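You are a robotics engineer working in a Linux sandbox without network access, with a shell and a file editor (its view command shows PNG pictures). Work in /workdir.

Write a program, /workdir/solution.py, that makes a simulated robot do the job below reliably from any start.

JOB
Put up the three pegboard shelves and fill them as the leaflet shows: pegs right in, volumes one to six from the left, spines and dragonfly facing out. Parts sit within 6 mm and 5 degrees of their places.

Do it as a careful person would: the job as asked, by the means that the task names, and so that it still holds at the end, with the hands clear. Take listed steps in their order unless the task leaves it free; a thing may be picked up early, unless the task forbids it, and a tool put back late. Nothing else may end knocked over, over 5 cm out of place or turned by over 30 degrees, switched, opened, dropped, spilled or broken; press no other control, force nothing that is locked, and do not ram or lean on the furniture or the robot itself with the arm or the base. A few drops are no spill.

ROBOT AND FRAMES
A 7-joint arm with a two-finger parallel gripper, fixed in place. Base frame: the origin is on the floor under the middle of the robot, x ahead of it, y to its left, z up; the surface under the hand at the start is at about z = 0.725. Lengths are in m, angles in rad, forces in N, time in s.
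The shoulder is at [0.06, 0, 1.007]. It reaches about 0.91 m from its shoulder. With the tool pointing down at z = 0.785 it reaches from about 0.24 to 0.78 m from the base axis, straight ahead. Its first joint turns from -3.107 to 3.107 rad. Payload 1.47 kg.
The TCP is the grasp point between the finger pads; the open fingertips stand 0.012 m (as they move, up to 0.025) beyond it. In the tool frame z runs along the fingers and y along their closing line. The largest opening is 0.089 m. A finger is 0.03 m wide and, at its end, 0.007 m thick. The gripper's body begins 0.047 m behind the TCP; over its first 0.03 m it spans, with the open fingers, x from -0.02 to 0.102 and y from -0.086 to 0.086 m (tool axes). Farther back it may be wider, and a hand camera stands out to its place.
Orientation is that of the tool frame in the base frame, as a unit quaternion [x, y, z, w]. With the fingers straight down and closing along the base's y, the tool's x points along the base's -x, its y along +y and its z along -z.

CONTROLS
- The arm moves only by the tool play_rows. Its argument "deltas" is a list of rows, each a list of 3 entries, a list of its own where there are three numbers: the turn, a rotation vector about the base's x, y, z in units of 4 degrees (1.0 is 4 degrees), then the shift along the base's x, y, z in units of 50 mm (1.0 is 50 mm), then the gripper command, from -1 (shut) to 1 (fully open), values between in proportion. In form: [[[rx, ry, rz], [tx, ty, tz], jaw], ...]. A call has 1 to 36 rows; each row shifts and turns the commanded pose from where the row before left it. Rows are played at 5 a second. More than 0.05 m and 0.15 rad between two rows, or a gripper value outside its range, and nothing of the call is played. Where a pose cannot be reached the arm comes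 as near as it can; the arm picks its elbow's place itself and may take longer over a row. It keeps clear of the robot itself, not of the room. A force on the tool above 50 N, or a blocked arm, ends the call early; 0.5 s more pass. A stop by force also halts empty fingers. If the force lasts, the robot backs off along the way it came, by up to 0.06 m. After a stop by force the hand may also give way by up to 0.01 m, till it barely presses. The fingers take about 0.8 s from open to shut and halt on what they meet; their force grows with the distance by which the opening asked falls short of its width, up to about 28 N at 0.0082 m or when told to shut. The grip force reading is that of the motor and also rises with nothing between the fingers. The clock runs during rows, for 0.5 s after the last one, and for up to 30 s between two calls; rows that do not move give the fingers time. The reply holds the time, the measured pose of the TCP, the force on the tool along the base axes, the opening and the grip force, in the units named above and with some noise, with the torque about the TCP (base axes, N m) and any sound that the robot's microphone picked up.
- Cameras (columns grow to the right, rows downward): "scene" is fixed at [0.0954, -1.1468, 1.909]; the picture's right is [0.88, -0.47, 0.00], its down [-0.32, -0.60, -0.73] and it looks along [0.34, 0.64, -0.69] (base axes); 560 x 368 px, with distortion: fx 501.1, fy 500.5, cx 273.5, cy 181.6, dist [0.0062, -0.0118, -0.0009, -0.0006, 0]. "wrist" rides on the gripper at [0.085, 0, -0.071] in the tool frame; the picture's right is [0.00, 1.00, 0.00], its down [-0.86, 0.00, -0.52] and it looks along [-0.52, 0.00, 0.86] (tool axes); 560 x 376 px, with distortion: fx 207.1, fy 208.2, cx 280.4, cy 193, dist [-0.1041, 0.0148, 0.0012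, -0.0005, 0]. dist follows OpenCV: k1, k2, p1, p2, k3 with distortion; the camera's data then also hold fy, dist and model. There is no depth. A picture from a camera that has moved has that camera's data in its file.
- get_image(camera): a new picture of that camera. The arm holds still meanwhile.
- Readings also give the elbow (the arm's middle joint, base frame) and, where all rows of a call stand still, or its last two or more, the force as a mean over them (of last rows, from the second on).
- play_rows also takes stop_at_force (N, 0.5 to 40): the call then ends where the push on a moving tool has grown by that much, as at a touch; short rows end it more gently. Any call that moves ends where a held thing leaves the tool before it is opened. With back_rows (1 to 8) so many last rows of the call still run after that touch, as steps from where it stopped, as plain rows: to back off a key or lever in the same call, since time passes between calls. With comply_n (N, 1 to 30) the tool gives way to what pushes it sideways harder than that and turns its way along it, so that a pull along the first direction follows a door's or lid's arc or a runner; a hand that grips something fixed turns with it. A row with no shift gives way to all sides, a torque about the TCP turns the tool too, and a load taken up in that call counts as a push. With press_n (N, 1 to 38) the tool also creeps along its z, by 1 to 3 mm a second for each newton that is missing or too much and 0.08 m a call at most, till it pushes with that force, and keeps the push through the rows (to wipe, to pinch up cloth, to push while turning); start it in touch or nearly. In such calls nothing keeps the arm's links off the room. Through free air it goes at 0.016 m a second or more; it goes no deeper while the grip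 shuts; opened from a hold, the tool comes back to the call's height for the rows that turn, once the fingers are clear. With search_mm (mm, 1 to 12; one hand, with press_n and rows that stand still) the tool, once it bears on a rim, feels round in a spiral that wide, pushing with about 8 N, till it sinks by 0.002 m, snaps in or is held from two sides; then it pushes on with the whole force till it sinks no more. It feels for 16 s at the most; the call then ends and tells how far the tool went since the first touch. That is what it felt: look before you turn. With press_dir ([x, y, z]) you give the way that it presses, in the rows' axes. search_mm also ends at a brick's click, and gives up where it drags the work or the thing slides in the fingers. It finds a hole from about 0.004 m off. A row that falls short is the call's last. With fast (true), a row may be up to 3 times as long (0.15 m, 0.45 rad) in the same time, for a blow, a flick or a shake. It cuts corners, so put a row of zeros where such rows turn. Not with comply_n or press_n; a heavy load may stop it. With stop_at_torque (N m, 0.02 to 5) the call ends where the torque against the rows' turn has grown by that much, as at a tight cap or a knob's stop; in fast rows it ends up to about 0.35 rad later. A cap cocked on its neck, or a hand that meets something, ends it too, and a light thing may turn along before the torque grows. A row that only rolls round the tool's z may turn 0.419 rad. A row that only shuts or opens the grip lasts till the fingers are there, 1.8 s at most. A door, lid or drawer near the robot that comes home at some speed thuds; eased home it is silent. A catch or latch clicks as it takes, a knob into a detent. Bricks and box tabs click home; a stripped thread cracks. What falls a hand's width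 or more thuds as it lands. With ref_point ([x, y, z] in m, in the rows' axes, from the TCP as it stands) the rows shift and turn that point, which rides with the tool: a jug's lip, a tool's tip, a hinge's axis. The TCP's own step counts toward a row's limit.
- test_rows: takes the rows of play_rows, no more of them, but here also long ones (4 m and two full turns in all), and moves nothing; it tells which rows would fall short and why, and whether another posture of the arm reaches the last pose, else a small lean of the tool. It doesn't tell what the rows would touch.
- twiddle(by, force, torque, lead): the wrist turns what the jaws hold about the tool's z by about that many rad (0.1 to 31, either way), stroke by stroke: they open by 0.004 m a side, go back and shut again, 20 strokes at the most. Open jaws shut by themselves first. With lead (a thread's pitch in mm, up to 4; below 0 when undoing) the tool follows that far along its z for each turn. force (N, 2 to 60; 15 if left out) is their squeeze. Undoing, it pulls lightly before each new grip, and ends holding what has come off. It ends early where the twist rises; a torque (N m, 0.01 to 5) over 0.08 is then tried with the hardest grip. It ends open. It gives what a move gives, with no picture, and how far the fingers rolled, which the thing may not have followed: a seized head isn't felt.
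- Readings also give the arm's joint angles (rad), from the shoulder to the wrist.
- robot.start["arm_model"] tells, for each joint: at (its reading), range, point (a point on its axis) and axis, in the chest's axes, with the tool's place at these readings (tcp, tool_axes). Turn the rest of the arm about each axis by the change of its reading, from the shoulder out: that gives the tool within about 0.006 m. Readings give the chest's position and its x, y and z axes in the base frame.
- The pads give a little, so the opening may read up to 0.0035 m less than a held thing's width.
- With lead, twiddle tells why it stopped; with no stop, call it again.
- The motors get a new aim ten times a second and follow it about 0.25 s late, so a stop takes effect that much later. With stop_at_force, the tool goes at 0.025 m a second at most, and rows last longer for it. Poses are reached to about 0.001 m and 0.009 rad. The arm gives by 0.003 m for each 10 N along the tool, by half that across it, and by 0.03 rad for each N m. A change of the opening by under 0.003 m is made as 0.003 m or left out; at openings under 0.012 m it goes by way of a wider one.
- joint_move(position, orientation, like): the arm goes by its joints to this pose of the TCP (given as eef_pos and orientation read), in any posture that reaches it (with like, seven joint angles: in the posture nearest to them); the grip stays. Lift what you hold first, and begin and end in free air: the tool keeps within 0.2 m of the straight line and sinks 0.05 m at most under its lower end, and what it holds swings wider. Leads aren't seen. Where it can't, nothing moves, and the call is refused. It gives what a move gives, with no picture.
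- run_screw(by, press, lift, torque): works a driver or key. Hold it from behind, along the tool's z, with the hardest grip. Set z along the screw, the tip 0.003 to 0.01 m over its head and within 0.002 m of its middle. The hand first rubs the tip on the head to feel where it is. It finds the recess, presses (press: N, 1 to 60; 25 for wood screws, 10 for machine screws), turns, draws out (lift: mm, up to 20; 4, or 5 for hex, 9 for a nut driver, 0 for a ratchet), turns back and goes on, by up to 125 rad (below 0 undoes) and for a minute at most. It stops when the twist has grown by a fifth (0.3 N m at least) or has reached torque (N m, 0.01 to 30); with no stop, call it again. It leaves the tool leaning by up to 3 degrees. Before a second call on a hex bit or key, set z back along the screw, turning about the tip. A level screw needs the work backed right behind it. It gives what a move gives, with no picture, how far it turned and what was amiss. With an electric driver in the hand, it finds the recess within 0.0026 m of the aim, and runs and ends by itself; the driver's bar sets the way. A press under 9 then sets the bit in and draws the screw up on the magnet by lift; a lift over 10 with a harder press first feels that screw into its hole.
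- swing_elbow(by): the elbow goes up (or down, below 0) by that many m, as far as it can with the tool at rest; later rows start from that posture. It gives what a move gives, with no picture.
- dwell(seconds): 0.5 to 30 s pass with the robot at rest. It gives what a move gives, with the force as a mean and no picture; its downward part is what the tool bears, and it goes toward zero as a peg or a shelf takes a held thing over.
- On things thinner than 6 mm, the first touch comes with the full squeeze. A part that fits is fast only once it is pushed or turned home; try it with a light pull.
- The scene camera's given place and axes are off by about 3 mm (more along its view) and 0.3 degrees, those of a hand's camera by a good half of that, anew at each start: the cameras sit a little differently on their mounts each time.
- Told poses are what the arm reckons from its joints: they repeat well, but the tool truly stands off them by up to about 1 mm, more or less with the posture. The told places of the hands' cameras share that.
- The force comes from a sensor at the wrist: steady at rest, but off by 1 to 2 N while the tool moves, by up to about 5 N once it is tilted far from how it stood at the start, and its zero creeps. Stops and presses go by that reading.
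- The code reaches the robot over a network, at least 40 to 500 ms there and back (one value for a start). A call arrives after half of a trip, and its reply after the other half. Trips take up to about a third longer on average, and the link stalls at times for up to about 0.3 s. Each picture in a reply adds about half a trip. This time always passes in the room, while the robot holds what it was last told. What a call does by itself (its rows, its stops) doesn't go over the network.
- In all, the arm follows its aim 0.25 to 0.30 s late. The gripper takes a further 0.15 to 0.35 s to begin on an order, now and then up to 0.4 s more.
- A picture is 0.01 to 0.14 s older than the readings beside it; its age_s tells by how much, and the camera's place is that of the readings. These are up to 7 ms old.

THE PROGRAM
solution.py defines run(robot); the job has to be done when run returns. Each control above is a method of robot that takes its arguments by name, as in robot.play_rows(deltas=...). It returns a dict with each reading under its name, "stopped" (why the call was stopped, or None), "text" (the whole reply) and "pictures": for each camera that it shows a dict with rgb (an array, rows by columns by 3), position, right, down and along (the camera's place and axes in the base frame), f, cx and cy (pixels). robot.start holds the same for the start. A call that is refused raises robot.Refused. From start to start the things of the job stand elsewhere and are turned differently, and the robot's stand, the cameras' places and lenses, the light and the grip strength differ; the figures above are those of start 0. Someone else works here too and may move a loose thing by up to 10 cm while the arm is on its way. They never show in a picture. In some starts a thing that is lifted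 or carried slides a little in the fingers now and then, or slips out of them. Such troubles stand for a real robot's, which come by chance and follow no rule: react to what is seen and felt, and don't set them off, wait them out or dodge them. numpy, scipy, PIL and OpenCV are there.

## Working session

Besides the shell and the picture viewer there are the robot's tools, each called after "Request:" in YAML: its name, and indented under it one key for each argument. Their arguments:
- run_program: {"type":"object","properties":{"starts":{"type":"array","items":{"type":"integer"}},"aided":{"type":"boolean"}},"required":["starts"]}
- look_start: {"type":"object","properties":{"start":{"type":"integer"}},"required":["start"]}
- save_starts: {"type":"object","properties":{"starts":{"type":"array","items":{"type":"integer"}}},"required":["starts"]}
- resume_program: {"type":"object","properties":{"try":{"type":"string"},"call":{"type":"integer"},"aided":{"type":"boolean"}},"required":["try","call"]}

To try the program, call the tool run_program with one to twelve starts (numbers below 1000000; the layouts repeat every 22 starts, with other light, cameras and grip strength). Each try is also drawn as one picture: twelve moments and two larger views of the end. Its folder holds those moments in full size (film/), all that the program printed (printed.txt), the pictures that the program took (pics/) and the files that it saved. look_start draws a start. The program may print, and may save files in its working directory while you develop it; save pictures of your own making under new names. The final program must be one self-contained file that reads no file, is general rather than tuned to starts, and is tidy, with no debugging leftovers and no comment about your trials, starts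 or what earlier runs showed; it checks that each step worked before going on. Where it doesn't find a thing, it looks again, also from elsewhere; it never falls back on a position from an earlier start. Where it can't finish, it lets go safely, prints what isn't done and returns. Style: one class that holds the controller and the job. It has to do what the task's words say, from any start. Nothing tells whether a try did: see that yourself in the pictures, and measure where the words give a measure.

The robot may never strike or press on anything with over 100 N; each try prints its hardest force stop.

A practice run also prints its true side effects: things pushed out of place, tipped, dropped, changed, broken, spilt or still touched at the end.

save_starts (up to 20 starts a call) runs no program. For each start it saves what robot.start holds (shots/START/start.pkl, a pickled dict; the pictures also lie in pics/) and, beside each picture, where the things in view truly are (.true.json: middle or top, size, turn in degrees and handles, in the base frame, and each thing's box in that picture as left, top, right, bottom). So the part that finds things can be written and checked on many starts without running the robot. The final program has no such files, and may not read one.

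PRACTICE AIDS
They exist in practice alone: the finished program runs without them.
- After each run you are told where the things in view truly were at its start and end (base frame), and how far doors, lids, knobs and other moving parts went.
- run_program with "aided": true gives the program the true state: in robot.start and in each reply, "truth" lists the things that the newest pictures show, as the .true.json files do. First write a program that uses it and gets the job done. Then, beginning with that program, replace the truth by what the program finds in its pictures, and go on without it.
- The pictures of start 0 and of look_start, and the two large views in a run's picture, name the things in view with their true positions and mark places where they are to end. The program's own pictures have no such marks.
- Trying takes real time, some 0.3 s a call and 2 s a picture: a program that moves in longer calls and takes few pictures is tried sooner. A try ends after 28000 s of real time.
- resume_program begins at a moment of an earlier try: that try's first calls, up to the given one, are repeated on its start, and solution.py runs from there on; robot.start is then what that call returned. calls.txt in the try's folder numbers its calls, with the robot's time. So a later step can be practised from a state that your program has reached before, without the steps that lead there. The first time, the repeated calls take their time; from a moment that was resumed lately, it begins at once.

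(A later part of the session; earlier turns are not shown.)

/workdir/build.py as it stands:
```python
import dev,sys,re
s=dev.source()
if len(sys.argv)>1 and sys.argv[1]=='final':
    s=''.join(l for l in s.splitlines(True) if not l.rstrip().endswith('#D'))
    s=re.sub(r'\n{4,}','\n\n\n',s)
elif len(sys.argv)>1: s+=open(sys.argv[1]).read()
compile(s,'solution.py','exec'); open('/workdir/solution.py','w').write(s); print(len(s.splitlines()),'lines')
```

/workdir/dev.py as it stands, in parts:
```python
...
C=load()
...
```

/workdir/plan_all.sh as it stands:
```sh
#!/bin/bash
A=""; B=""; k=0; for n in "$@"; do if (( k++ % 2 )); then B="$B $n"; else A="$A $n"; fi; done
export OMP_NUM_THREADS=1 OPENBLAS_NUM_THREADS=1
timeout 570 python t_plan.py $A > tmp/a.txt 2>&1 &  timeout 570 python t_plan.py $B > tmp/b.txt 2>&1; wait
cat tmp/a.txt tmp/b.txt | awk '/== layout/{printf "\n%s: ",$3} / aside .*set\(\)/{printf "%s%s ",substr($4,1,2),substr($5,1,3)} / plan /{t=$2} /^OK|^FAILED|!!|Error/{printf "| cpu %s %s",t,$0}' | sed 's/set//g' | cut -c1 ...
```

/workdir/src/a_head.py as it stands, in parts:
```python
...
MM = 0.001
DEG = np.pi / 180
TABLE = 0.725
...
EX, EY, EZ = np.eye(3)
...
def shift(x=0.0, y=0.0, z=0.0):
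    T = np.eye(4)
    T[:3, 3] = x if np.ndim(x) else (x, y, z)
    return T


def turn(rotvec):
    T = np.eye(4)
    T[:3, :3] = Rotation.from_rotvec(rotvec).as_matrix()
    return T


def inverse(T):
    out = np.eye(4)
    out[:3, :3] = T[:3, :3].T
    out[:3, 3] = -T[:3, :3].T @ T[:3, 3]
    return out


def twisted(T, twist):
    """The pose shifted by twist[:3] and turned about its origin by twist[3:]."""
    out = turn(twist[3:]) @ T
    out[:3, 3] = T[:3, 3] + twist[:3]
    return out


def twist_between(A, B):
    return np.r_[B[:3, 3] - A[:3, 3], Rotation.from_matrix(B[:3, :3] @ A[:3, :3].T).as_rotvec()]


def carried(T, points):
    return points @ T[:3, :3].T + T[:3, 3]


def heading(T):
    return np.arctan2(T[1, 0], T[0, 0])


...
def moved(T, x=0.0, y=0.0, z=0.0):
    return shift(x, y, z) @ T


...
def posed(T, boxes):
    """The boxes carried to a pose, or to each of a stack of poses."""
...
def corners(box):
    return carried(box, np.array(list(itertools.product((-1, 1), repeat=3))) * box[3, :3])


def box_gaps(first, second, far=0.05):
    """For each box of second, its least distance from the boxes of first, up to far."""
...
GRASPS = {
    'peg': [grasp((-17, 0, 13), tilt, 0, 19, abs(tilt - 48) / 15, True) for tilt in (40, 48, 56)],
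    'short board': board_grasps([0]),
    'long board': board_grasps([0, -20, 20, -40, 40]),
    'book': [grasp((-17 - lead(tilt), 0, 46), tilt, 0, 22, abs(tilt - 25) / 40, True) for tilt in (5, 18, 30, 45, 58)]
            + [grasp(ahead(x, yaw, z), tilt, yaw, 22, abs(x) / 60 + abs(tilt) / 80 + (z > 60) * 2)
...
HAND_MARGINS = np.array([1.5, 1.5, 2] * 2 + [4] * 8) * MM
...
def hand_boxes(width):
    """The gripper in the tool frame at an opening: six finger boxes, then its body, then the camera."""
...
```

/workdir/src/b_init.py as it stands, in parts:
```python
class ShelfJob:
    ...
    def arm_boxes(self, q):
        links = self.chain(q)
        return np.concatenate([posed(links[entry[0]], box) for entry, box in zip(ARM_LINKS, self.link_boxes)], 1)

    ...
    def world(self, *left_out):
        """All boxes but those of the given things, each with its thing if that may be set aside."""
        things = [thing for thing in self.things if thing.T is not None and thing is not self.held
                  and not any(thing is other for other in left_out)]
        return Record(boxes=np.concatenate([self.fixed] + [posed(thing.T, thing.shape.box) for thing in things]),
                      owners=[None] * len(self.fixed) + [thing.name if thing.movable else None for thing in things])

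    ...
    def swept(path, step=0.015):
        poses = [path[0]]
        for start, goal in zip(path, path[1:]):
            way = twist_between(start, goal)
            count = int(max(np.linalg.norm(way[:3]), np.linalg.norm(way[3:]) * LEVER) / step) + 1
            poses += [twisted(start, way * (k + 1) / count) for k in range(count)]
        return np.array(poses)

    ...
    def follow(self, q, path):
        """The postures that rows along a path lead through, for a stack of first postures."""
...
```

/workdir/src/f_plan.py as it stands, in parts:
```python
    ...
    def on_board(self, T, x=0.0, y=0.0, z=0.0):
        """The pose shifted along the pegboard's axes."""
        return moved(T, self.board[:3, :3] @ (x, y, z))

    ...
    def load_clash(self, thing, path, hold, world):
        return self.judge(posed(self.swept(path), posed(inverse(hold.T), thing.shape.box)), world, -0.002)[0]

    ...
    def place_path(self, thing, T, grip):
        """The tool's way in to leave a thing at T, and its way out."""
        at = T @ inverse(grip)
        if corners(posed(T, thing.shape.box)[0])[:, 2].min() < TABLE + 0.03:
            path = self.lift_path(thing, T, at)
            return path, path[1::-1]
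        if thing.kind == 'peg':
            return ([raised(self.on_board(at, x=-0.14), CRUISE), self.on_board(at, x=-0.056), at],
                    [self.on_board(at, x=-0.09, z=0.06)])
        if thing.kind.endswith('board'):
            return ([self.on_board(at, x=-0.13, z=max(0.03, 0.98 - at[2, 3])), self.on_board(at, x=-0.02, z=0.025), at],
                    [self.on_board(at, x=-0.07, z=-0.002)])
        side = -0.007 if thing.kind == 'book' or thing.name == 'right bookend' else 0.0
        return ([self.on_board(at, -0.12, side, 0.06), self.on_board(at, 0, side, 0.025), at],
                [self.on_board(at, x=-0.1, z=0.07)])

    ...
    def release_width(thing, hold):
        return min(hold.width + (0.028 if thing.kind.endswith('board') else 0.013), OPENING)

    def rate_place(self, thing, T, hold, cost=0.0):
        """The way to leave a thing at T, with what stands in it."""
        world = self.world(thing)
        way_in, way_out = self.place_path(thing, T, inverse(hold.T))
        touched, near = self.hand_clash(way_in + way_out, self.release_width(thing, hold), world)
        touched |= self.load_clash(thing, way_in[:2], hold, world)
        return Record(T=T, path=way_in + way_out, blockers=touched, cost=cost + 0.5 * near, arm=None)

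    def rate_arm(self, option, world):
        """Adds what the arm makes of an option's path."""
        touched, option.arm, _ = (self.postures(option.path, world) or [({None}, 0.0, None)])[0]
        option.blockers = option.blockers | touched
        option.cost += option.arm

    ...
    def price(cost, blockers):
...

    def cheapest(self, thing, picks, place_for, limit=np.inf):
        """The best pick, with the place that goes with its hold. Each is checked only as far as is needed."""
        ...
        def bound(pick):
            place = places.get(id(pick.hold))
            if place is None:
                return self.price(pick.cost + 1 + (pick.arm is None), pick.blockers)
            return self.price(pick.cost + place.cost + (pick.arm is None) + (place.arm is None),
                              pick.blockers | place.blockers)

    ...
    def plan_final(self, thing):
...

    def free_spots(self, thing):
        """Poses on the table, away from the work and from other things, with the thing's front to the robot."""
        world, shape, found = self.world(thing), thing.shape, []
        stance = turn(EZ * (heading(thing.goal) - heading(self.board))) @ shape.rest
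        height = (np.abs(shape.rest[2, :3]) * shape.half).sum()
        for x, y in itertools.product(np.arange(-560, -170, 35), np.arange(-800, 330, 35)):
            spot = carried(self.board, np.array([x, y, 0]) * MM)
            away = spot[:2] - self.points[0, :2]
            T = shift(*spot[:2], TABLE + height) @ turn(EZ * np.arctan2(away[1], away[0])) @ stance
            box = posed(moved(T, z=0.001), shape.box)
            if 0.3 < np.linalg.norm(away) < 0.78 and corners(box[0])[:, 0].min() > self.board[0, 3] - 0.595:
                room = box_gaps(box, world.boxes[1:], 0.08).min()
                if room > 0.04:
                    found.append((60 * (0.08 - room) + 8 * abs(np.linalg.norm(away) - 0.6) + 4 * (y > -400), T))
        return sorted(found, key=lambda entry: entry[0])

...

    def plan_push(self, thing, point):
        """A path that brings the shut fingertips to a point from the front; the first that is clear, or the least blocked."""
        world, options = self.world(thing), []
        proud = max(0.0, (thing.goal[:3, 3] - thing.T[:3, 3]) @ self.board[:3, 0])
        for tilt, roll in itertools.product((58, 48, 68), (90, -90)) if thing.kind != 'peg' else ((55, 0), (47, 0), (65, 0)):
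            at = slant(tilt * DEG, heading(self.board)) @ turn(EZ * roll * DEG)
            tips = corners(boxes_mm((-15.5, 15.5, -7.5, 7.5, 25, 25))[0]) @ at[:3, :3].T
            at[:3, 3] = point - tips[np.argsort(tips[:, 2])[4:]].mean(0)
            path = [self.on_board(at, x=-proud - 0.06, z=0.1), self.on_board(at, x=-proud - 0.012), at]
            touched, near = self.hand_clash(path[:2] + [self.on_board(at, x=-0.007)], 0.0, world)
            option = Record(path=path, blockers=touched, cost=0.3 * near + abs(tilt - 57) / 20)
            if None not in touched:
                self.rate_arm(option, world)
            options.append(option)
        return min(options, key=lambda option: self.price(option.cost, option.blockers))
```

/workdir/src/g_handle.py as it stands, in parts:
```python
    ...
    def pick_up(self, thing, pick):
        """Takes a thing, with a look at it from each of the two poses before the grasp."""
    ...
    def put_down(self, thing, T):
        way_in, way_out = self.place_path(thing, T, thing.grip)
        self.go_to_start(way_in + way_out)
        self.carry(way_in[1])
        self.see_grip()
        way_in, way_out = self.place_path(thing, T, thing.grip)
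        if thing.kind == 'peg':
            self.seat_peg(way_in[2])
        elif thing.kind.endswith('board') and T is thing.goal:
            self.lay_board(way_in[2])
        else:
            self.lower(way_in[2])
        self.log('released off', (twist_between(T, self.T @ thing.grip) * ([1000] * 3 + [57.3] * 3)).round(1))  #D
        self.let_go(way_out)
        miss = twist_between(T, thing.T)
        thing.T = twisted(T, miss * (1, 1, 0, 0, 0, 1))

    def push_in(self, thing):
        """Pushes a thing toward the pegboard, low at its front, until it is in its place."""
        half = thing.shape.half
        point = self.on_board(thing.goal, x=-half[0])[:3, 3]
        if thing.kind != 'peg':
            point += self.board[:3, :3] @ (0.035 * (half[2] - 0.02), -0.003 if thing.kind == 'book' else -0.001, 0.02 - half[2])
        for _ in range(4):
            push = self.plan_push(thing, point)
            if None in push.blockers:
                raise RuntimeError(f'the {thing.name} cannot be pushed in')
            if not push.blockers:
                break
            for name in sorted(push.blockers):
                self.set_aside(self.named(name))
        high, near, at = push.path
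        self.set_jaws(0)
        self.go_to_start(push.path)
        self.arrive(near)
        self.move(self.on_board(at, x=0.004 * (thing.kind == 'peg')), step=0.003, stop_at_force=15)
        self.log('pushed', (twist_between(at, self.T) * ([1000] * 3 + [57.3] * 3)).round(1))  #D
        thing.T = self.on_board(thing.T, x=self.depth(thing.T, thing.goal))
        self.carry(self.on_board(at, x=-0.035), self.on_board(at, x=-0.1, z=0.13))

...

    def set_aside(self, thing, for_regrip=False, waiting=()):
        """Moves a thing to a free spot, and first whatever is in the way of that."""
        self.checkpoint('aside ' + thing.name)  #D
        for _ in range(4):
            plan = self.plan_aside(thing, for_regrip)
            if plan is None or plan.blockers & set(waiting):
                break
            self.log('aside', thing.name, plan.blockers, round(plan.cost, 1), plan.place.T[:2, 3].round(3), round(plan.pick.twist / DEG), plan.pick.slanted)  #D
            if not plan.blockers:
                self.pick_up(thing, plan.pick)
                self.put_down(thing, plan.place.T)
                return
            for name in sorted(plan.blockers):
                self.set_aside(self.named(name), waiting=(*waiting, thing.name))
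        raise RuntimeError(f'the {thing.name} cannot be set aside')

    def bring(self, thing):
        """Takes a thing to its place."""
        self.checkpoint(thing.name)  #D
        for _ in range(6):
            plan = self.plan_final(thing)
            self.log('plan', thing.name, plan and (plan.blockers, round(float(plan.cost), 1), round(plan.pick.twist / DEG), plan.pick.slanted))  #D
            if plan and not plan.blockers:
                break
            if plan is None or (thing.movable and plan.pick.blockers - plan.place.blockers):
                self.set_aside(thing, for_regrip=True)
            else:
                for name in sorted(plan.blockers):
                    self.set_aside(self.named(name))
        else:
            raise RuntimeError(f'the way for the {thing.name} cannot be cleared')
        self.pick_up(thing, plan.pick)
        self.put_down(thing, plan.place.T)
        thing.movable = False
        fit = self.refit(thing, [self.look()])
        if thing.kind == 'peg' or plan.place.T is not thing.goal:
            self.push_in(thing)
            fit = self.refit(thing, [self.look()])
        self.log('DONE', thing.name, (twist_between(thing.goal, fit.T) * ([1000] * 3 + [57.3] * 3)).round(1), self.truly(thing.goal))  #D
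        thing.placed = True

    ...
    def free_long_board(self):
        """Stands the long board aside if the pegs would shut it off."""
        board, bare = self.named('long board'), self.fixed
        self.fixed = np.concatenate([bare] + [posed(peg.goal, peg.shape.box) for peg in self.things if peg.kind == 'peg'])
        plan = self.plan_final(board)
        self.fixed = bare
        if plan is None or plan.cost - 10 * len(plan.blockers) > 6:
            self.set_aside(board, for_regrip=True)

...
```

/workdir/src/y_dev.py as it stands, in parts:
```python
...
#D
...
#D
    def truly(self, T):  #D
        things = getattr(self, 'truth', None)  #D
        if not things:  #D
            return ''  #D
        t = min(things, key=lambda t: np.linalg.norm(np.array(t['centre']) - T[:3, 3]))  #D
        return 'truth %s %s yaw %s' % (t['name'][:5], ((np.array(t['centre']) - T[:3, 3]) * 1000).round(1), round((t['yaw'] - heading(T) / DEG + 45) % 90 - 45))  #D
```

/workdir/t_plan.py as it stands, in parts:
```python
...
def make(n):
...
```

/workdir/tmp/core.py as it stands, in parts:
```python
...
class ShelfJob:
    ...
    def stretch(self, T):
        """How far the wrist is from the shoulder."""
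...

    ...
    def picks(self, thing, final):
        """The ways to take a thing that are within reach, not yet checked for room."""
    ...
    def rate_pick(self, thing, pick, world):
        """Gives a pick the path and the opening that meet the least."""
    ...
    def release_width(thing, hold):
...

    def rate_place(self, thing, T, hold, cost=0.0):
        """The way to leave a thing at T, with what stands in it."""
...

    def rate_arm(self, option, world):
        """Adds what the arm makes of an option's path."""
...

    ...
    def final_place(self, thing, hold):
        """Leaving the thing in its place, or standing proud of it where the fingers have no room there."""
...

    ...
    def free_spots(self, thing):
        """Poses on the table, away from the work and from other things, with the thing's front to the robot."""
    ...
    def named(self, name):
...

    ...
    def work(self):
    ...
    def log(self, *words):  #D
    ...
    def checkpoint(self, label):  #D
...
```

```bash
cd /workdir && python - <<'EOF'
p='src/f_plan.py'; s=open(p).read()
s=s.replace("self.swept(path), posed(inverse(hold.T)","self.swept(path[:2]), posed(inverse(hold.T)").replace("self.load_clash(thing, way_in[:2], hold, world)","self.load_clash(thing, way_in, hold, world)")
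open(p,'w').write(s)
p='src/y_dev.py'; s=open(p).read()
s=s.replace("yaw %s' %","yaw %s tilt %s' %").replace("% 90 - 45))","% 90 - 45), t.get('tilt'))")
open(p,'w').write(s)
EOF
./plan_all.sh 0 1 2 3 4 5 6 7 8 9 10 11
```

```text
0: leboo vo1 vo2 pl vo3 | cpu 8 FAILED the long board cannot be  aside ['<module>', 'work', 'free_long_board', '_aside']
2: vo1 vo6 pl vo3 fr | cpu 9 FAILED the long board cannot be  aside ['<module>', 'work', 'free_long_board', '_aside']
4: vo1 vo3 vo4 | cpu 5 FAILED the long board cannot be  aside ['<module>', 'work', 'free_long_board', '_aside']
6: vo4 vo1 vo6 vo4 vo4 vo4 | cpu 5 FAILED the vase cannot be  aside ['<module>', 'work', 'clear_shelf_room', '_aside']
8: vo3 vo4 vo5 vo1 | cpu 8 FAILED the long board cannot be  aside ['<module>', 'work', 'free_long_board', '_aside']
10: vo2 vo3 vo4 vo6 va vo5 | cpu 10 FAILED the long board cannot be  aside ['<module>', 'work', 'free_long_board', '_aside']
1: vo1 vo3 vo4 vo5 pl | cpu 11 FAILED the long board cannot be  aside ['<module>', 'work', 'free_long_board', '_aside']
3: vo3 pl vo5 leboo | cpu 10 FAILED the long board cannot be  aside ['<module>', 'work', 'free_long_board', '_aside']
5: vo1 vo3 fr pl | cpu 8 FAILED the long board cannot be  aside ['<module>', 'work', 'free_long_board', '_aside']
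7: vo1 vo3 vo4 leboo pl | cpu 11 FAILED the long board cannot be  aside ['<module>', 'work', 'free_long_board', '_aside']
9: vo3 vo5 | cpu 6 FAILED the long board cannot be  aside ['<module>', 'work', 'free_long_board', '_aside']
11: vo1 vo3 vo5 vo6 va | cpu 8 FAILED the long board cannot be  aside ['<module>', 'work', 'free_long_board', '_aside']
```

```bash
cd /workdir && cat > t_dbg.py <<'EOF'
from t_plan import *
n=int(sys.argv[1]); j=make(n); j.log=lambda *a:None
try: j.work()
except RuntimeError as e: print('FAILED',e); name=[t.name for t in j.things if t.name in str(e)][-1]
t=j.named(name if len(sys.argv)<3 else sys.argv[2])
print(t.name,t.T[:3,3].round(3),round(np.degrees(C.heading(t.T))))
w=j.world(t)
def why(path,width):
    hand=C.hand_boxes(width); hand[:,3,:3]+=C.HAND_MARGINS[:,None]
    P=j.swept(path); out=[]
    for k in range(len(hand)):
        g=C.box_gaps(C.posed(P,hand[k:k+1]),w.boxes)
        out+=[(k,int(i),round(g[i]*1000)) for i in np.nonzero(g<0)[0] if w.owners[i] is None]
    return sorted(out,key=lambda o:o[2])[:3]
ps=j.picks(t,False); sp=j.free_spots(t); print(len(ps),'picks',len(sp),'spots',[(round(c,1),T[:2,3].round(2)) for c,T in sp[:3]])
rows=[]
for p in ps:
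    j.rate_pick(t,p,w); hand=None in p.blockers
    if not hand: j.rate_arm(p,w)
    y=why(p.path,p.opening)
    rows.append((hand*100+(None in p.blockers)*50+(-y[0][2] if y else 0),[k for k,h in enumerate(C.GRASPS[t.kind]) if h is p.hold][0],round(p.twist/C.DEG),p.slanted,p.path[2][:3,2].round(2),p.blockers,y,round(j.stretch(p.path[2]),3),round(j.stretch(p.path[0]),3),round(p.cost,1),p))
rows.sort(key=lambda r:r[0]+r[-2]/10)
for r in rows[:10]:
    pl=j.rate_place(t,sp[0][1],r[-1].hold) if sp else None
    if pl and None not in pl.blockers: j.rate_arm(pl,w)
    fin=j.final_place(t,r[-1].hold)
    if None not in fin.blockers: j.rate_arm(fin,w)
    print(*r[1:-1],'| spot',pl and (pl.blockers,why(pl.path,j.release_width(t,r[-1].hold))),'| final',fin.blockers,why(fin.path,j.release_width(t,r[-1].hold)))
EOF
timeout 500 python t_dbg.py 4 2>&1 | tail -22
```

```text
FAILED the long board cannot be set aside
long board [ 0.66  -0.28   0.784] -180
40 picks 6 spots [(np.float64(3.4), array([ 0.47, -0.65])), (np.float64(6.8), array([ 0.4 , -0.33])), (np.float64(7.1), array([ 0.36, -0.26]))]
0 0 False [-0. -0. -1.] set() [] 0.668 0.638 0.8 | spot ({None}, []) | final {None} [(7, 14, -2), (7, 16, -2)]
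1 0 False [-0. -0. -1.] set() [] 0.668 0.638 1.0 | spot ({None}, []) | final {None} [(7, 14, -2), (7, 16, -2)]
2 0 False [ 0.   -0.26 -0.97] set() [] 0.64 0.645 1.1 | spot (set(), []) | final {None} [(11, 29, -5), (7, 14, -2), (7, 16, -2)]
3 0 False [ 0.   -0.26 -0.97] set() [] 0.64 0.645 1.3 | spot (set(), []) | final {None} [(7, 14, -2), (7, 16, -2)]
10 0 False [-0. -0. -1.] set() [] 0.66 0.63 1.5 | spot ({None}, []) | final {None} [(7, 14, -2), (7, 16, -2)]
6 0 False [ 0.   -0.5  -0.87] set() [] 0.619 0.652 1.6 | spot (set(), []) | final {None} [(11, 29, -5), (11, 30, -5), (7, 16, -2)]
20 0 False [-0. -0. -1.] set() [] 0.677 0.646 1.7 | spot ({None}, []) | final {None} [(7, 14, -2)]
22 0 False [ 0.   -0.26 -0.97] set() [] 0.647 0.651 1.7 | spot ({None}, []) | final {None} [(11, 29, -5), (7, 14, -2), (7, 16, -2)]
7 0 False [ 0.   -0.5  -0.87] set() [] 0.619 0.652 1.8 | spot (set(), []) | final {None} [(13, 28, -20), (7, 16, -2)]
11 0 False [-0. -0. -1.] set() [] 0.66 0.63 1.8 | spot ({None}, []) | final {None} [(7, 14, -2), (7, 16, -2)]
```

```bash
cd /workdir && python - <<'EOF'
p='src/f_plan.py'; s=open(p).read()
s=s.replace("(0.028 if","(0.022 if").replace("[self.on_board(at, x=-0.07, z=-0.002)]","[self.on_board(at, x=-0.06)]")
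open(p,'w').write(s)
EOF
./plan_all.sh 0 1 2 3 4 5 6 7 8 9 10 11
```

```text
0: leboo vo1 vo2 pl vo3 loboa vo5 fr leboo leboo leboo leboo leboo leboo | cpu 31 FAILED the way for the left bookend cannot be cleared ['<module>', 'work', 'bring']
2: vo1 vo6 pl vo3 fr vo5 leboo leboo leboo leboo leboo leboo | cpu 27 FAILED the way for the left bookend cannot be cleared ['<module>', 'work', 'bring']
4: vo1 vo3 vo4 pl vo5 vo2 riboo | cpu 28 OK 969.7000000000486 545
6: vo4 vo1 vo6 vo4 vo4 vo4 | cpu 28 FAILED the vase cannot be  aside ['<module>', 'work', 'clear_shelf_room', '_aside']
8: vo3 vo4 vo5 vo1 loboa pl riboo leboo | cpu 30 OK 999.400000000047 568
10: vo2 vo3 vo4 vo6 va vo5 | cpu 10 FAILED the long board cannot be  aside ['<module>', 'work', 'free_long_board', '_aside']
1: vo1 vo3 vo4 vo5 pl loboa vo2 | cpu 31 OK 981.8000000000463 554
3: vo3 pl vo5 leboo | cpu 10 FAILED the long board cannot be  aside ['<module>', 'work', 'free_long_board', '_aside']
5: vo1 vo3 fr pl loboa vo4 vo5 leboo leboo leboo leboo leboo leboo | cpu 30 FAILED the way for the left bookend cannot be cleared ['<module>', 'work', 'bring']
7: vo1 vo3 vo4 leboo pl vo5 | cpu 28 OK 945.4000000000422 532
9: vo3 vo5 pl leboo vo1 vo2 fr | cpu 28 OK 915.8000000000395 523
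11: vo1 vo3 vo5 vo6 va loboa pl vo4 leboo | cpu 34 OK 1020.5000000000472 581
```

```bash
cd /workdir && grep -A12 -m1 "plan left bookend" tmp/a.txt | cut -c1-150; grep -A14 "layout 6" tmp/a.txt | cut -c1-150; python t_dbg.py 3 | cut -c1-200 | head -8
```

```text
596 19 plan left bookend ({'volume 3'}, 15.7, 14, False)
596 21 aside left bookend set() 13.2 [ 0.362 -0.519] 0 False
628 22 plan left bookend ({'volume 3'}, 16.2, 14, False)
628 24 aside left bookend set() 12.2 [ 0.362 -0.519] 0 False
652 24 plan left bookend ({'volume 3'}, 16.2, 14, False)
652 26 aside left bookend set() 12.2 [ 0.362 -0.519] 0 False
676 27 plan left bookend ({'volume 3'}, 16.2, 14, False)
676 29 aside left bookend set() 12.2 [ 0.362 -0.519] 0 False
700 29 plan left bookend ({'volume 3'}, 16.2, 14, False)
700 31 aside left bookend set() 12.2 [ 0.362 -0.519] 0 False
724 31 plan left bookend ({'volume 3'}, 16.2, 14, False)
724 33 aside left bookend set() 12.2 [ 0.362 -0.519] 0 False
FAILED the way for the left bookend cannot be cleared ['<module>', 'work', 'bring']
== layout 6
0 0 aside volume 4 set() 2.2 [ 0.326 -0.535] 0 False
34 1 aside vase {'volume 1', 'volume 6'} 25.2 [ 0.431 -0.465] 0 False
34 1 aside volume 1 set() 1.8 [ 0.431 -0.465] 0 False
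66 2 aside volume 6 set() 1.2 [ 0.256 -0.64 ] 0 False
99 3 aside vase {'volume 4'} 15.3 [ 0.396 -0.675] 0 False
99 3 aside volume 4 set() 0.1 [ 0.326 -0.535] 0 False
123 4 aside vase {'volume 4'} 15.4 [ 0.396 -0.675] 0 False
123 4 aside volume 4 set() 0.0 [ 0.326 -0.535] 0 False
147 5 aside vase {'volume 4'} 15.4 [ 0.396 -0.675] 0 False
147 5 aside volume 4 set() 0.0 [ 0.326 -0.535] 0 False
FAILED the vase cannot be set aside ['<module>', 'work', 'clear_shelf_room', 'set_aside']
== layout 8
0 0 aside volume 3 set() 1.8 [ 0.395 -0.501] 0 False
29 1 aside volume 4 set() 1.6 [ 0.255 -0.571] 0 False
FAILED the long board cannot be set aside
long board [ 0.66  -0.431  0.784] 180
18 picks 0 spots []
7 0 False [-0.   -0.5  -0.87] set() [] 0.67 0.634 1.7 | spot None | final {None} [(13, 28, -20)]
6 0 False [-0.   -0.5  -0.87] set() [] 0.67 0.634 2.0 | spot None | final {None} [(11, 29, -5), (11, 30, -4)]
17 0 False [-0.   -0.5  -0.87] set() [] 0.662 0.659 2.2 | spot None | final {None} [(13, 28, -10)]
3 0 False [-0.   -0.26 -0.97] set() [] 0.704 0.633 2.4 | spot None | final set() []
16 0 False [-0.   -0.5  -0.87] set() [] 0.662 0.659 2.5 | spot None | final {None} [(11, 29, -5), (11, 30, -4)]
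```

```bash
cd /workdir && python - <<'EOF'
p='src/f_plan.py'; s=open(p).read()
a=s.index('    def free_spots'); b=s.index('    def plan_push')
s=s[:a]+'''    def room_for(self, *options):
        """The boxes that the hand and the arm sweep on the options' paths."""
        swept = []
        for option in options:
            swept += [posed(self.swept(option.path, 0.04), hand_boxes(0.05)),
                      self.arm_boxes(self.follow(option.q[None], option.path)[0][0, ::2])]
        return np.concatenate([boxes.reshape(-1, 4, 4) for boxes in swept])

    def free_spots(self, thing, keep_free):
        """Poses on the table, away from the work and from other things, with the thing's front to the robot."""
        others, shape, found = self.world(thing).boxes[1:], thing.shape, []
        stance = turn(EZ * (heading(thing.goal) - heading(self.board))) @ shape.rest
        height = (np.abs(shape.rest[2, :3]) * shape.half).sum()
        yaws = (0, 30, -30, 60, -60, 90) if thing.kind.endswith('board') else (0,)
        for x, y, yaw in itertools.product(np.arange(-560, -170, 30), np.arange(-800, 380, 30), yaws):
            spot = carried(self.board, np.array([x, y, 0]) * MM)
            away = spot[:2] - self.points[0, :2]
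            if not 0.27 < np.linalg.norm(away) < 0.8:
                continue
            T = shift(*spot[:2], TABLE + height) @ turn(EZ * (np.arctan2(away[1], away[0]) + yaw * DEG)) @ stance
            box = posed(moved(T, z=0.001), shape.box)
            room = box_gaps(box, others, 0.07).min()
            if (room > 0.035 and corners(box[0])[:, 0].min() > self.board[0, 3] - 0.595
                    and all(box_gaps(box, boxes).min() > 0.015 for boxes in keep_free)):
                found.append((60 * (0.07 - room) + 8 * abs(np.linalg.norm(away) - 0.62) + 3 * (y > -400)
                              + abs(yaw) / 90, T))
        return sorted(found, key=lambda entry: entry[0])

    def plan_aside(self, thing, for_regrip, keep_free):
        """A plan to take a thing to a free spot; for a regrip, to one from which it can go to its place."""
        def place_for(hold):
            place = self.rate_place(thing, T, hold, cost)
            place.strict = True
            return place

        picks, here, best, tried = self.picks(thing, False), thing.T, None, []
        for cost, T in self.free_spots(thing, keep_free):
            if len(tried) > (5 if best else 45):
                break
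            if any(np.linalg.norm(twist_between(T, other) * (1, 1, 1, 0.05, 0.05, 0.05)) < 0.05 for other in tried):
                continue
            tried.append(T)
            plan = self.cheapest(thing, picks, place_for, best.cost - 0.5 if best else np.inf)
            if plan and for_regrip:
                thing.T = T
                onward = self.plan_final(thing)
                thing.T = here
                plan = plan if onward and not onward.pick.blockers else None
            best = plan or best
        return best

'''+s[b:]
s=s.replace("""        touched, option.arm, _ = (self""","""        touched, option.arm, option.q = (self""")
s=s.replace("""            return self.price(pick.cost + place.cost""","""            if place.strict and place.blockers:
                return np.inf
            return self.price(pick.cost + place.cost""")
s=s.replace("cost=cost + 0.5 * near, arm=None)","cost=cost + 0.5 * near, arm=None, strict=False)")
open(p,'w').write(s)
p='src/g_handle.py'; s=open(p).read()
a=s.index('    def set_aside'); b=s.index("        self.pick_up(thing, plan.pick)\n        self.put_down(thing, plan.place.T)\n        thing.movable = False")
s=s[:a]+'''    def clear_way(self, options, waiting=(), keep_free=()):
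        """Sets aside whatever stands in the options' paths."""
        keep_free = (*keep_free, self.room_for(*options))
        for name in sorted(set().union(*(option.blockers for option in options))):
            self.set_aside(self.named(name), waiting=waiting, keep_free=keep_free)

    def set_aside(self, thing, for_regrip=False, waiting=(), keep_free=()):
        """Moves a thing to a free spot, and first whatever is in the way of that."""
        self.checkpoint('aside ' + thing.name)  #D
        for _ in range(4):
            plan = self.plan_aside(thing, for_regrip, keep_free)
            if plan is None or plan.blockers & set(waiting):
                break
            self.log('aside', thing.name, plan.blockers, round(plan.cost, 1), plan.place.T[:2, 3].round(3), round(plan.pick.twist / DEG), plan.pick.slanted)  #D
            if not plan.blockers:
                self.pick_up(thing, plan.pick)
                self.put_down(thing, plan.place.T)
                return
            self.clear_way([plan.pick, plan.place], (*waiting, thing.name), keep_free)
        raise RuntimeError(f'the {thing.name} cannot be set aside')

    def bring(self, thing):
        """Takes a thing to its place."""
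        self.checkpoint(thing.name)  #D
        for _ in range(6):
            plan = self.plan_final(thing)
            self.log('plan', thing.name, plan and (plan.blockers, round(float(plan.cost), 1), round(plan.pick.twist / DEG), plan.pick.slanted))  #D
            if plan is None:
                self.set_aside(thing, for_regrip=True)
            elif not plan.blockers:
                break
            elif len(plan.blockers - plan.place.blockers) > 1 and thing.movable and self.can_regrip(thing):
                self.set_aside(thing, for_regrip=True)
            else:
                self.clear_way([plan.pick, plan.place])
        else:
            raise RuntimeError(f'the way for the {thing.name} cannot be cleared')
'''+s[b:]
s=s.replace('''    def bring(self, thing):''','''    def can_regrip(self, thing):
        plan = self.plan_aside(thing, True, ())
        return plan is not None and not plan.blockers

    def bring(self, thing):''')
s=s.replace("""            for name in sorted(push.blockers):
                self.set_aside(self.named(name))
""","""            self.clear_way([push])
""")
open(p,'w').write(s)
EOF
sed -i 's/sp=j.free_spots(t)/sp=j.free_spots(t,())/' t_dbg.py; ./plan_all.sh 0 1 2 3 4 5 6 7 8 9 10 11
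```

```text
0: leboo vo1 vo2 pl vo3 loboa vo5 fr riboo | cpu 36 OK 1029.600000000053 581
2: vo1 vo6 pl vo3 fr vo5 va | cpu 20 FAILED the volume 2 cannot be  aside ['<module>', 'work', 'bring', '_aside']
4: vo1 vo3 vo4 pl vo5 vo2 riboo | cpu 28 OK 964.9000000000486 544
6: vo4 vo1 vo6 va pl vo3 loboa fr vo5 leboo | cpu 34 OK 1083.500000000055 609
8: vo3 vo4 vo5 vo1 loboa pl riboo leboo | cpu 31 OK 996.8000000000504 565
10: vo2 vo3 vo4 vo6 va vo5 loboa | cpu 16 FAILED the peg 5 cannot be  aside ['<module>', 'work', 'bring', '_aside']
1: vo1 vo3 vo4 vo5 pl loboa vo2 | cpu 32 OK 965.9000000000442 550
3: vo3 pl vo5 leboo loboa vo1 vo3 vo6 riboo | cpu 33 OK 1020.5000000000574 579
5: vo1 vo3 fr pl loboa vo4 va vo2 vo6 riboo | cpu 34 OK 1066.5000000000557 603
7: vo1 vo3 vo4 leboo pl vo5 | cpu 27 OK 941.2000000000412 532
9: vo3 vo5 pl leboo vo1 pl vo2 fr | cpu 31 OK 961.9000000000462 545
11: vo1 vo3 vo5 vo6 va loboa pl vo4 leboo | cpu 36 OK 1038.9000000000499 587
```

```bash
cd /workdir && python - <<'EOF'
p='src/g_handle.py'; s=open(p).read()
s=s.replace("""        thing.T = twisted(T, miss * (1, 1, 0, 0, 0, 1))
""","""        thing.T, thing.movable = twisted(T, miss * (1, 1, 0, 0, 0, 1)), True
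""")
s=s.replace("""            self.set_aside(board, for_regrip=True)""","""            self.set_aside(board, for_regrip=True, keep_free=[self.room_for(plan.pick, plan.place) for plan in (
                self.plan_final(peg) for peg in self.things if peg.kind == 'peg' and not peg.placed) if plan])""")
open(p,'w').write(s)
EOF
python build.py; python t_dbg.py 2 | cut -c1-200 | head -12
```

```text
1539 lines
FAILED the volume 2 cannot be set aside
volume 2 [0.651 0.5   0.79 ] -21
30 picks 154 spots [(np.float64(0.0), array([ 0.41, -0.51])), (np.float64(0.4), array([ 0.38, -0.48])), (np.float64(1.1), array([ 0.38, -0.51]))]
6 24 False [ 0.5   0.02 -0.87] {None} [(7, 6, -23), (6, 6, -13)] 0.683 0.646 5.3 | spot (set(), []) | final {None} [(4, 35, -18), (3, 35, -14), (5, 35, -8)]
31 24 False [ 0.34  0.02 -0.94] {None} [(7, 6, -25), (6, 6, -16), (11, 6, -6)] 0.716 0.642 5.2 | spot (set(), []) | final {None} [(1, 35, -18), (13, 3, -17), (0, 35, -14)]
6 12 False [ 0.49 -0.08 -0.87] {None} [(7, 6, -29), (6, 6, -17), (9, 6, -17)] 0.705 0.632 3.8 | spot (set(), []) | final {None} [(4, 35, -18), (3, 35, -14), (5, 35, -8)]
18 24 False [ 0.5   0.02 -0.87] {None} [(7, 6, -33), (6, 6, -23), (8, 6, -9)] 0.672 0.635 4.9 | spot (set(), []) | final {None} [(4, 35, -18), (3, 35, -14), (5, 35, -1)]
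25 24 False [ 0.5   0.02 -0.87] {None} [(7, 6, -33), (6, 6, -23), (11, 6, -13)] 0.672 0.635 4.9 | spot (set(), []) | final {None} [(1, 35, -18), (0, 35, -14), (2, 35, -1)]
18 12 False [ 0.49 -0.08 -0.87] {None} [(7, 6, -39), (6, 6, -27), (9, 6, -27)] 0.695 0.658 3.4 | spot (set(), []) | final {None} [(4, 35, -18), (3, 35, -14), (5, 35, -1)]
25 12 False [ 0.49 -0.08 -0.87] {None} [(11, 6, -40), (7, 6, -39), (6, 6, -27)] 0.695 0.658 3.4 | spot (set(), []) | final {None} [(1, 35, -18), (0, 35, -14), (2, 35, -1)]
37 24 False [ 0.5   0.02 -0.87] {None} [(7, 6, -40), (6, 6, -31), (11, 6, -20)] 0.668 0.631 7.2 | spot (set(), []) | final {None} [(0, 35, -12), (1, 35, 0)]
15 24 False [ 0.71  0.03 -0.71] {None} [(7, 6, -42), (6, 6, -32), (11, 6, -20)] 0.621 0.649 5.5 | spot (set(), []) | final {None} [(0, 35, -14), (1, 35, -6)]
```

Request:
run_program:
  starts: [7,8]
  aided: true

```text
start 7: the program crashed; ended at 864 s after 505 calls; force stops 0; side effects: small bookend2 is still touched; picture: runs/012_start7/film.png
truly, at the start (base frame, m): oak peg middle [0.55, 0.158, 0.746], turned -90.0 degrees; oak peg middle [0.55, 0.112, 0.746], turned -90.0 degrees; short walnut board middle [0.54, -0.175, 0.783], turned 0.0 degrees; oak peg middle [0.55, 0.062, 0.746], turned -90.0 degrees; oak peg middle [0.55, 0.012, 0.746], turned -90.0 degrees; long walnut board middle [0.66, -0.28, 0.783], turned -90.0 degrees; oak peg middle [0.55, -0.038, 0.746], turned -90.0 degrees; oak peg middle [0.55, -0.092, 0.746], turned -90.0 degrees; short walnut board middle [0.54, -0.245, 0.783], turned 0.0 degrees; blue pocket volume middle [0.746, 0.316, 0.79], turned -111.0 degrees; green pocket volume middle [0.743, 0.449, 0.79], turned -107.0 degrees; red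 pocket volume middle [0.637, 0.205, 0.79], turned -79.0 degrees; cream pocket volume middle [0.628, 0.337, 0.79], turned -110.0 degrees; teal pocket volume middle [0.614, 0.274, 0.79], turned -87.0 degrees; brown pocket volume middle [0.609, 0.447, 0.79], turned -107.0 degrees; small black bookend middle [0.511, 0.262, 0.765], turned 40.0 degrees
truly, at the end (base frame, m): short walnut board middle [0.762, 0.292, 0.9], turned 90.0 degrees; oak peg middle [0.777, -0.07, 0.808], turned -90.0 degrees; long walnut board middle [0.762, 0.05, 0.82], turned 90.0 degrees; oak peg middle [0.777, -0.15, 0.968], turned -90.0 degrees; oak peg middle [0.777, -0.23, 0.968], turned -90.0 degrees; short walnut board middle [0.762, -0.189, 0.98], turned 90.0 degrees; blue pocket volume middle [0.405, -0.511, 0.79], turned -146.0 degrees; green pocket volume middle [0.743, 0.449, 0.79], turned -107.0 degrees; red pocket volume middle [0.315, -0.572, 0.79], turned -156.0 degrees; cream pocket volume middle [0.496, -0.452, 0.79], turned -136.0 degrees; teal pocket volume middle [0.255, -0.42, 0.79], turned -155.0 degrees; brown pocket volume middle [0.609, 0.447, 0.79], turned -107.0 degrees; small black bookend middle [0.511, 0.262, 0.765], turned 40.0 degrees; small black bookend middle [0.672, -0.177, 1.189], turned 70.0 degrees; dragonfly plaque middle [0.361, -0.282, 0.769], turned -165.0 degrees; third window handle middle [1.029, -0.343, 1.327], turned to 0.0 degrees (shut 0.0, open 90.0)
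truly, parts that move: third window handle turns from 0 (shut) to 90 (open) degrees: 0 at the start, 0 to 0 on the way, 0 at the end
Traceback (most recent call last):
  File "solution.py", line 1539, in run
    ShelfJob(robot).work()
    ~~~~~~~~~~~~~~~~~~~~^^
  File "solution.py", line 1512, in work
    self.bring(thing)
    ~~~~~~~~~~^^^^^^^
  File "solution.py", line 1476, in bring
    self.put_down(thing, plan.place.T)
    ~~~~~~~~~~~~~^^^^^^^^^^^^^^^^^^^^^
  File "solution.py", line 1395, in put_down
    self.go_to_start(way_in + way_out)
    ~~~~~~~~~~~~~~~~^^^^^^^^^^^^^^^^^^
  File "solution.py", line 653, in go_to_start
    raise RuntimeError('found no way there')
RuntimeError: found no way there

start 8: the program crashed; ended at 559 s after 331 calls; force stops 0; side effects: shelf peg5 is still touched; picture: runs/012_start8/film.png
truly, at the start (base frame, m): oak peg middle [0.55, 0.058, 0.746], turned -90.0 degrees; oak peg middle [0.55, 0.012, 0.746], turned -90.0 degrees; short walnut board middle [0.54, -0.275, 0.783], turned 0.0 degrees; oak peg middle [0.55, -0.038, 0.746], turned -90.0 degrees; oak peg middle [0.55, -0.088, 0.746], turned -90.0 degrees; long walnut board middle [0.66, -0.38, 0.783], turned -90.0 degrees; oak peg middle [0.55, -0.138, 0.746], turned -90.0 degrees; oak peg middle [0.55, -0.192, 0.746], turned -90.0 degrees; short walnut board middle [0.54, -0.345, 0.783], turned 0.0 degrees; blue pocket volume middle [0.521, 0.117, 0.79], turned -82.0 degrees; green pocket volume middle [0.734, 0.393, 0.79], turned -64.0 degrees; red pocket volume middle [0.638, 0.113, 0.79], turned -90.0 degrees; cream pocket volume middle [0.693, 0.254, 0.79], turned -120.0 degrees; teal pocket volume middle [0.658, 0.177, 0.79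], turned -64.0 degrees; brown pocket volume middle [0.601, 0.319, 0.79], turned -89.0 degrees; small black bookend middle [0.391, 0.37, 0.765], turned 102.0 degrees
truly, at the end (base frame, m): oak peg middle [0.777, 0.23, 0.888], turned -90.0 degrees; oak peg middle [0.777, 0.151, 0.888], turned -90.0 degrees; short walnut board middle [0.54, -0.275, 0.783], turned 0.0 degrees; oak peg middle [0.777, 0.07, 0.808], turned -90.0 degrees; oak peg middle [0.777, -0.17, 0.808], turned -90.0 degrees; long walnut board middle [0.614, 0.169, 0.777], turned 17.0 degrees; oak peg middle [0.55, -0.139, 0.899], turned -90.0 degrees; oak peg middle [0.55, -0.192, 0.746], turned -90.0 degrees; short walnut board middle [0.54, -0.345, 0.783], turned 0.0 degrees; green pocket volume middle [0.734, 0.393, 0.79], turned -64.0 degrees; red pocket volume middle [0.345, -0.552, 0.79], turned -153.0 degrees; cream pocket volume middle [0.434, -0.491, 0.79], turned -142.0 degrees; brown pocket volume middle [0.601, 0.319, 0.79], turned -89.0 degrees; small black bookend middle [0.489, 0.228, 0.765], turned 10.0 degrees; dragonfly plaque middle [0.562, -0.455, 0.769], turned -58.0 degrees; blue bud vase middle [0.291, 0.126, 0.773], turned -14.0 degrees
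Traceback (most recent call last):
  File "solution.py", line 1539, in run
    ShelfJob(robot).work()
    ~~~~~~~~~~~~~~~~~~~~^^
  File "solution.py", line 1512, in work
    self.bring(thing)
    ~~~~~~~~~~^^^^^^^
  File "solution.py", line 1476, in bring
    self.put_down(thing, plan.place.T)
    ~~~~~~~~~~~~~^^^^^^^^^^^^^^^^^^^^^
  File "solution.py", line 1395, in put_down
    self.go_to_start(way_in + way_out)
    ~~~~~~~~~~~~~~~~^^^^^^^^^^^^^^^^^^
  File "solution.py", line 653, in go_to_start
    raise RuntimeError('found no way there')
RuntimeError: found no way there
```

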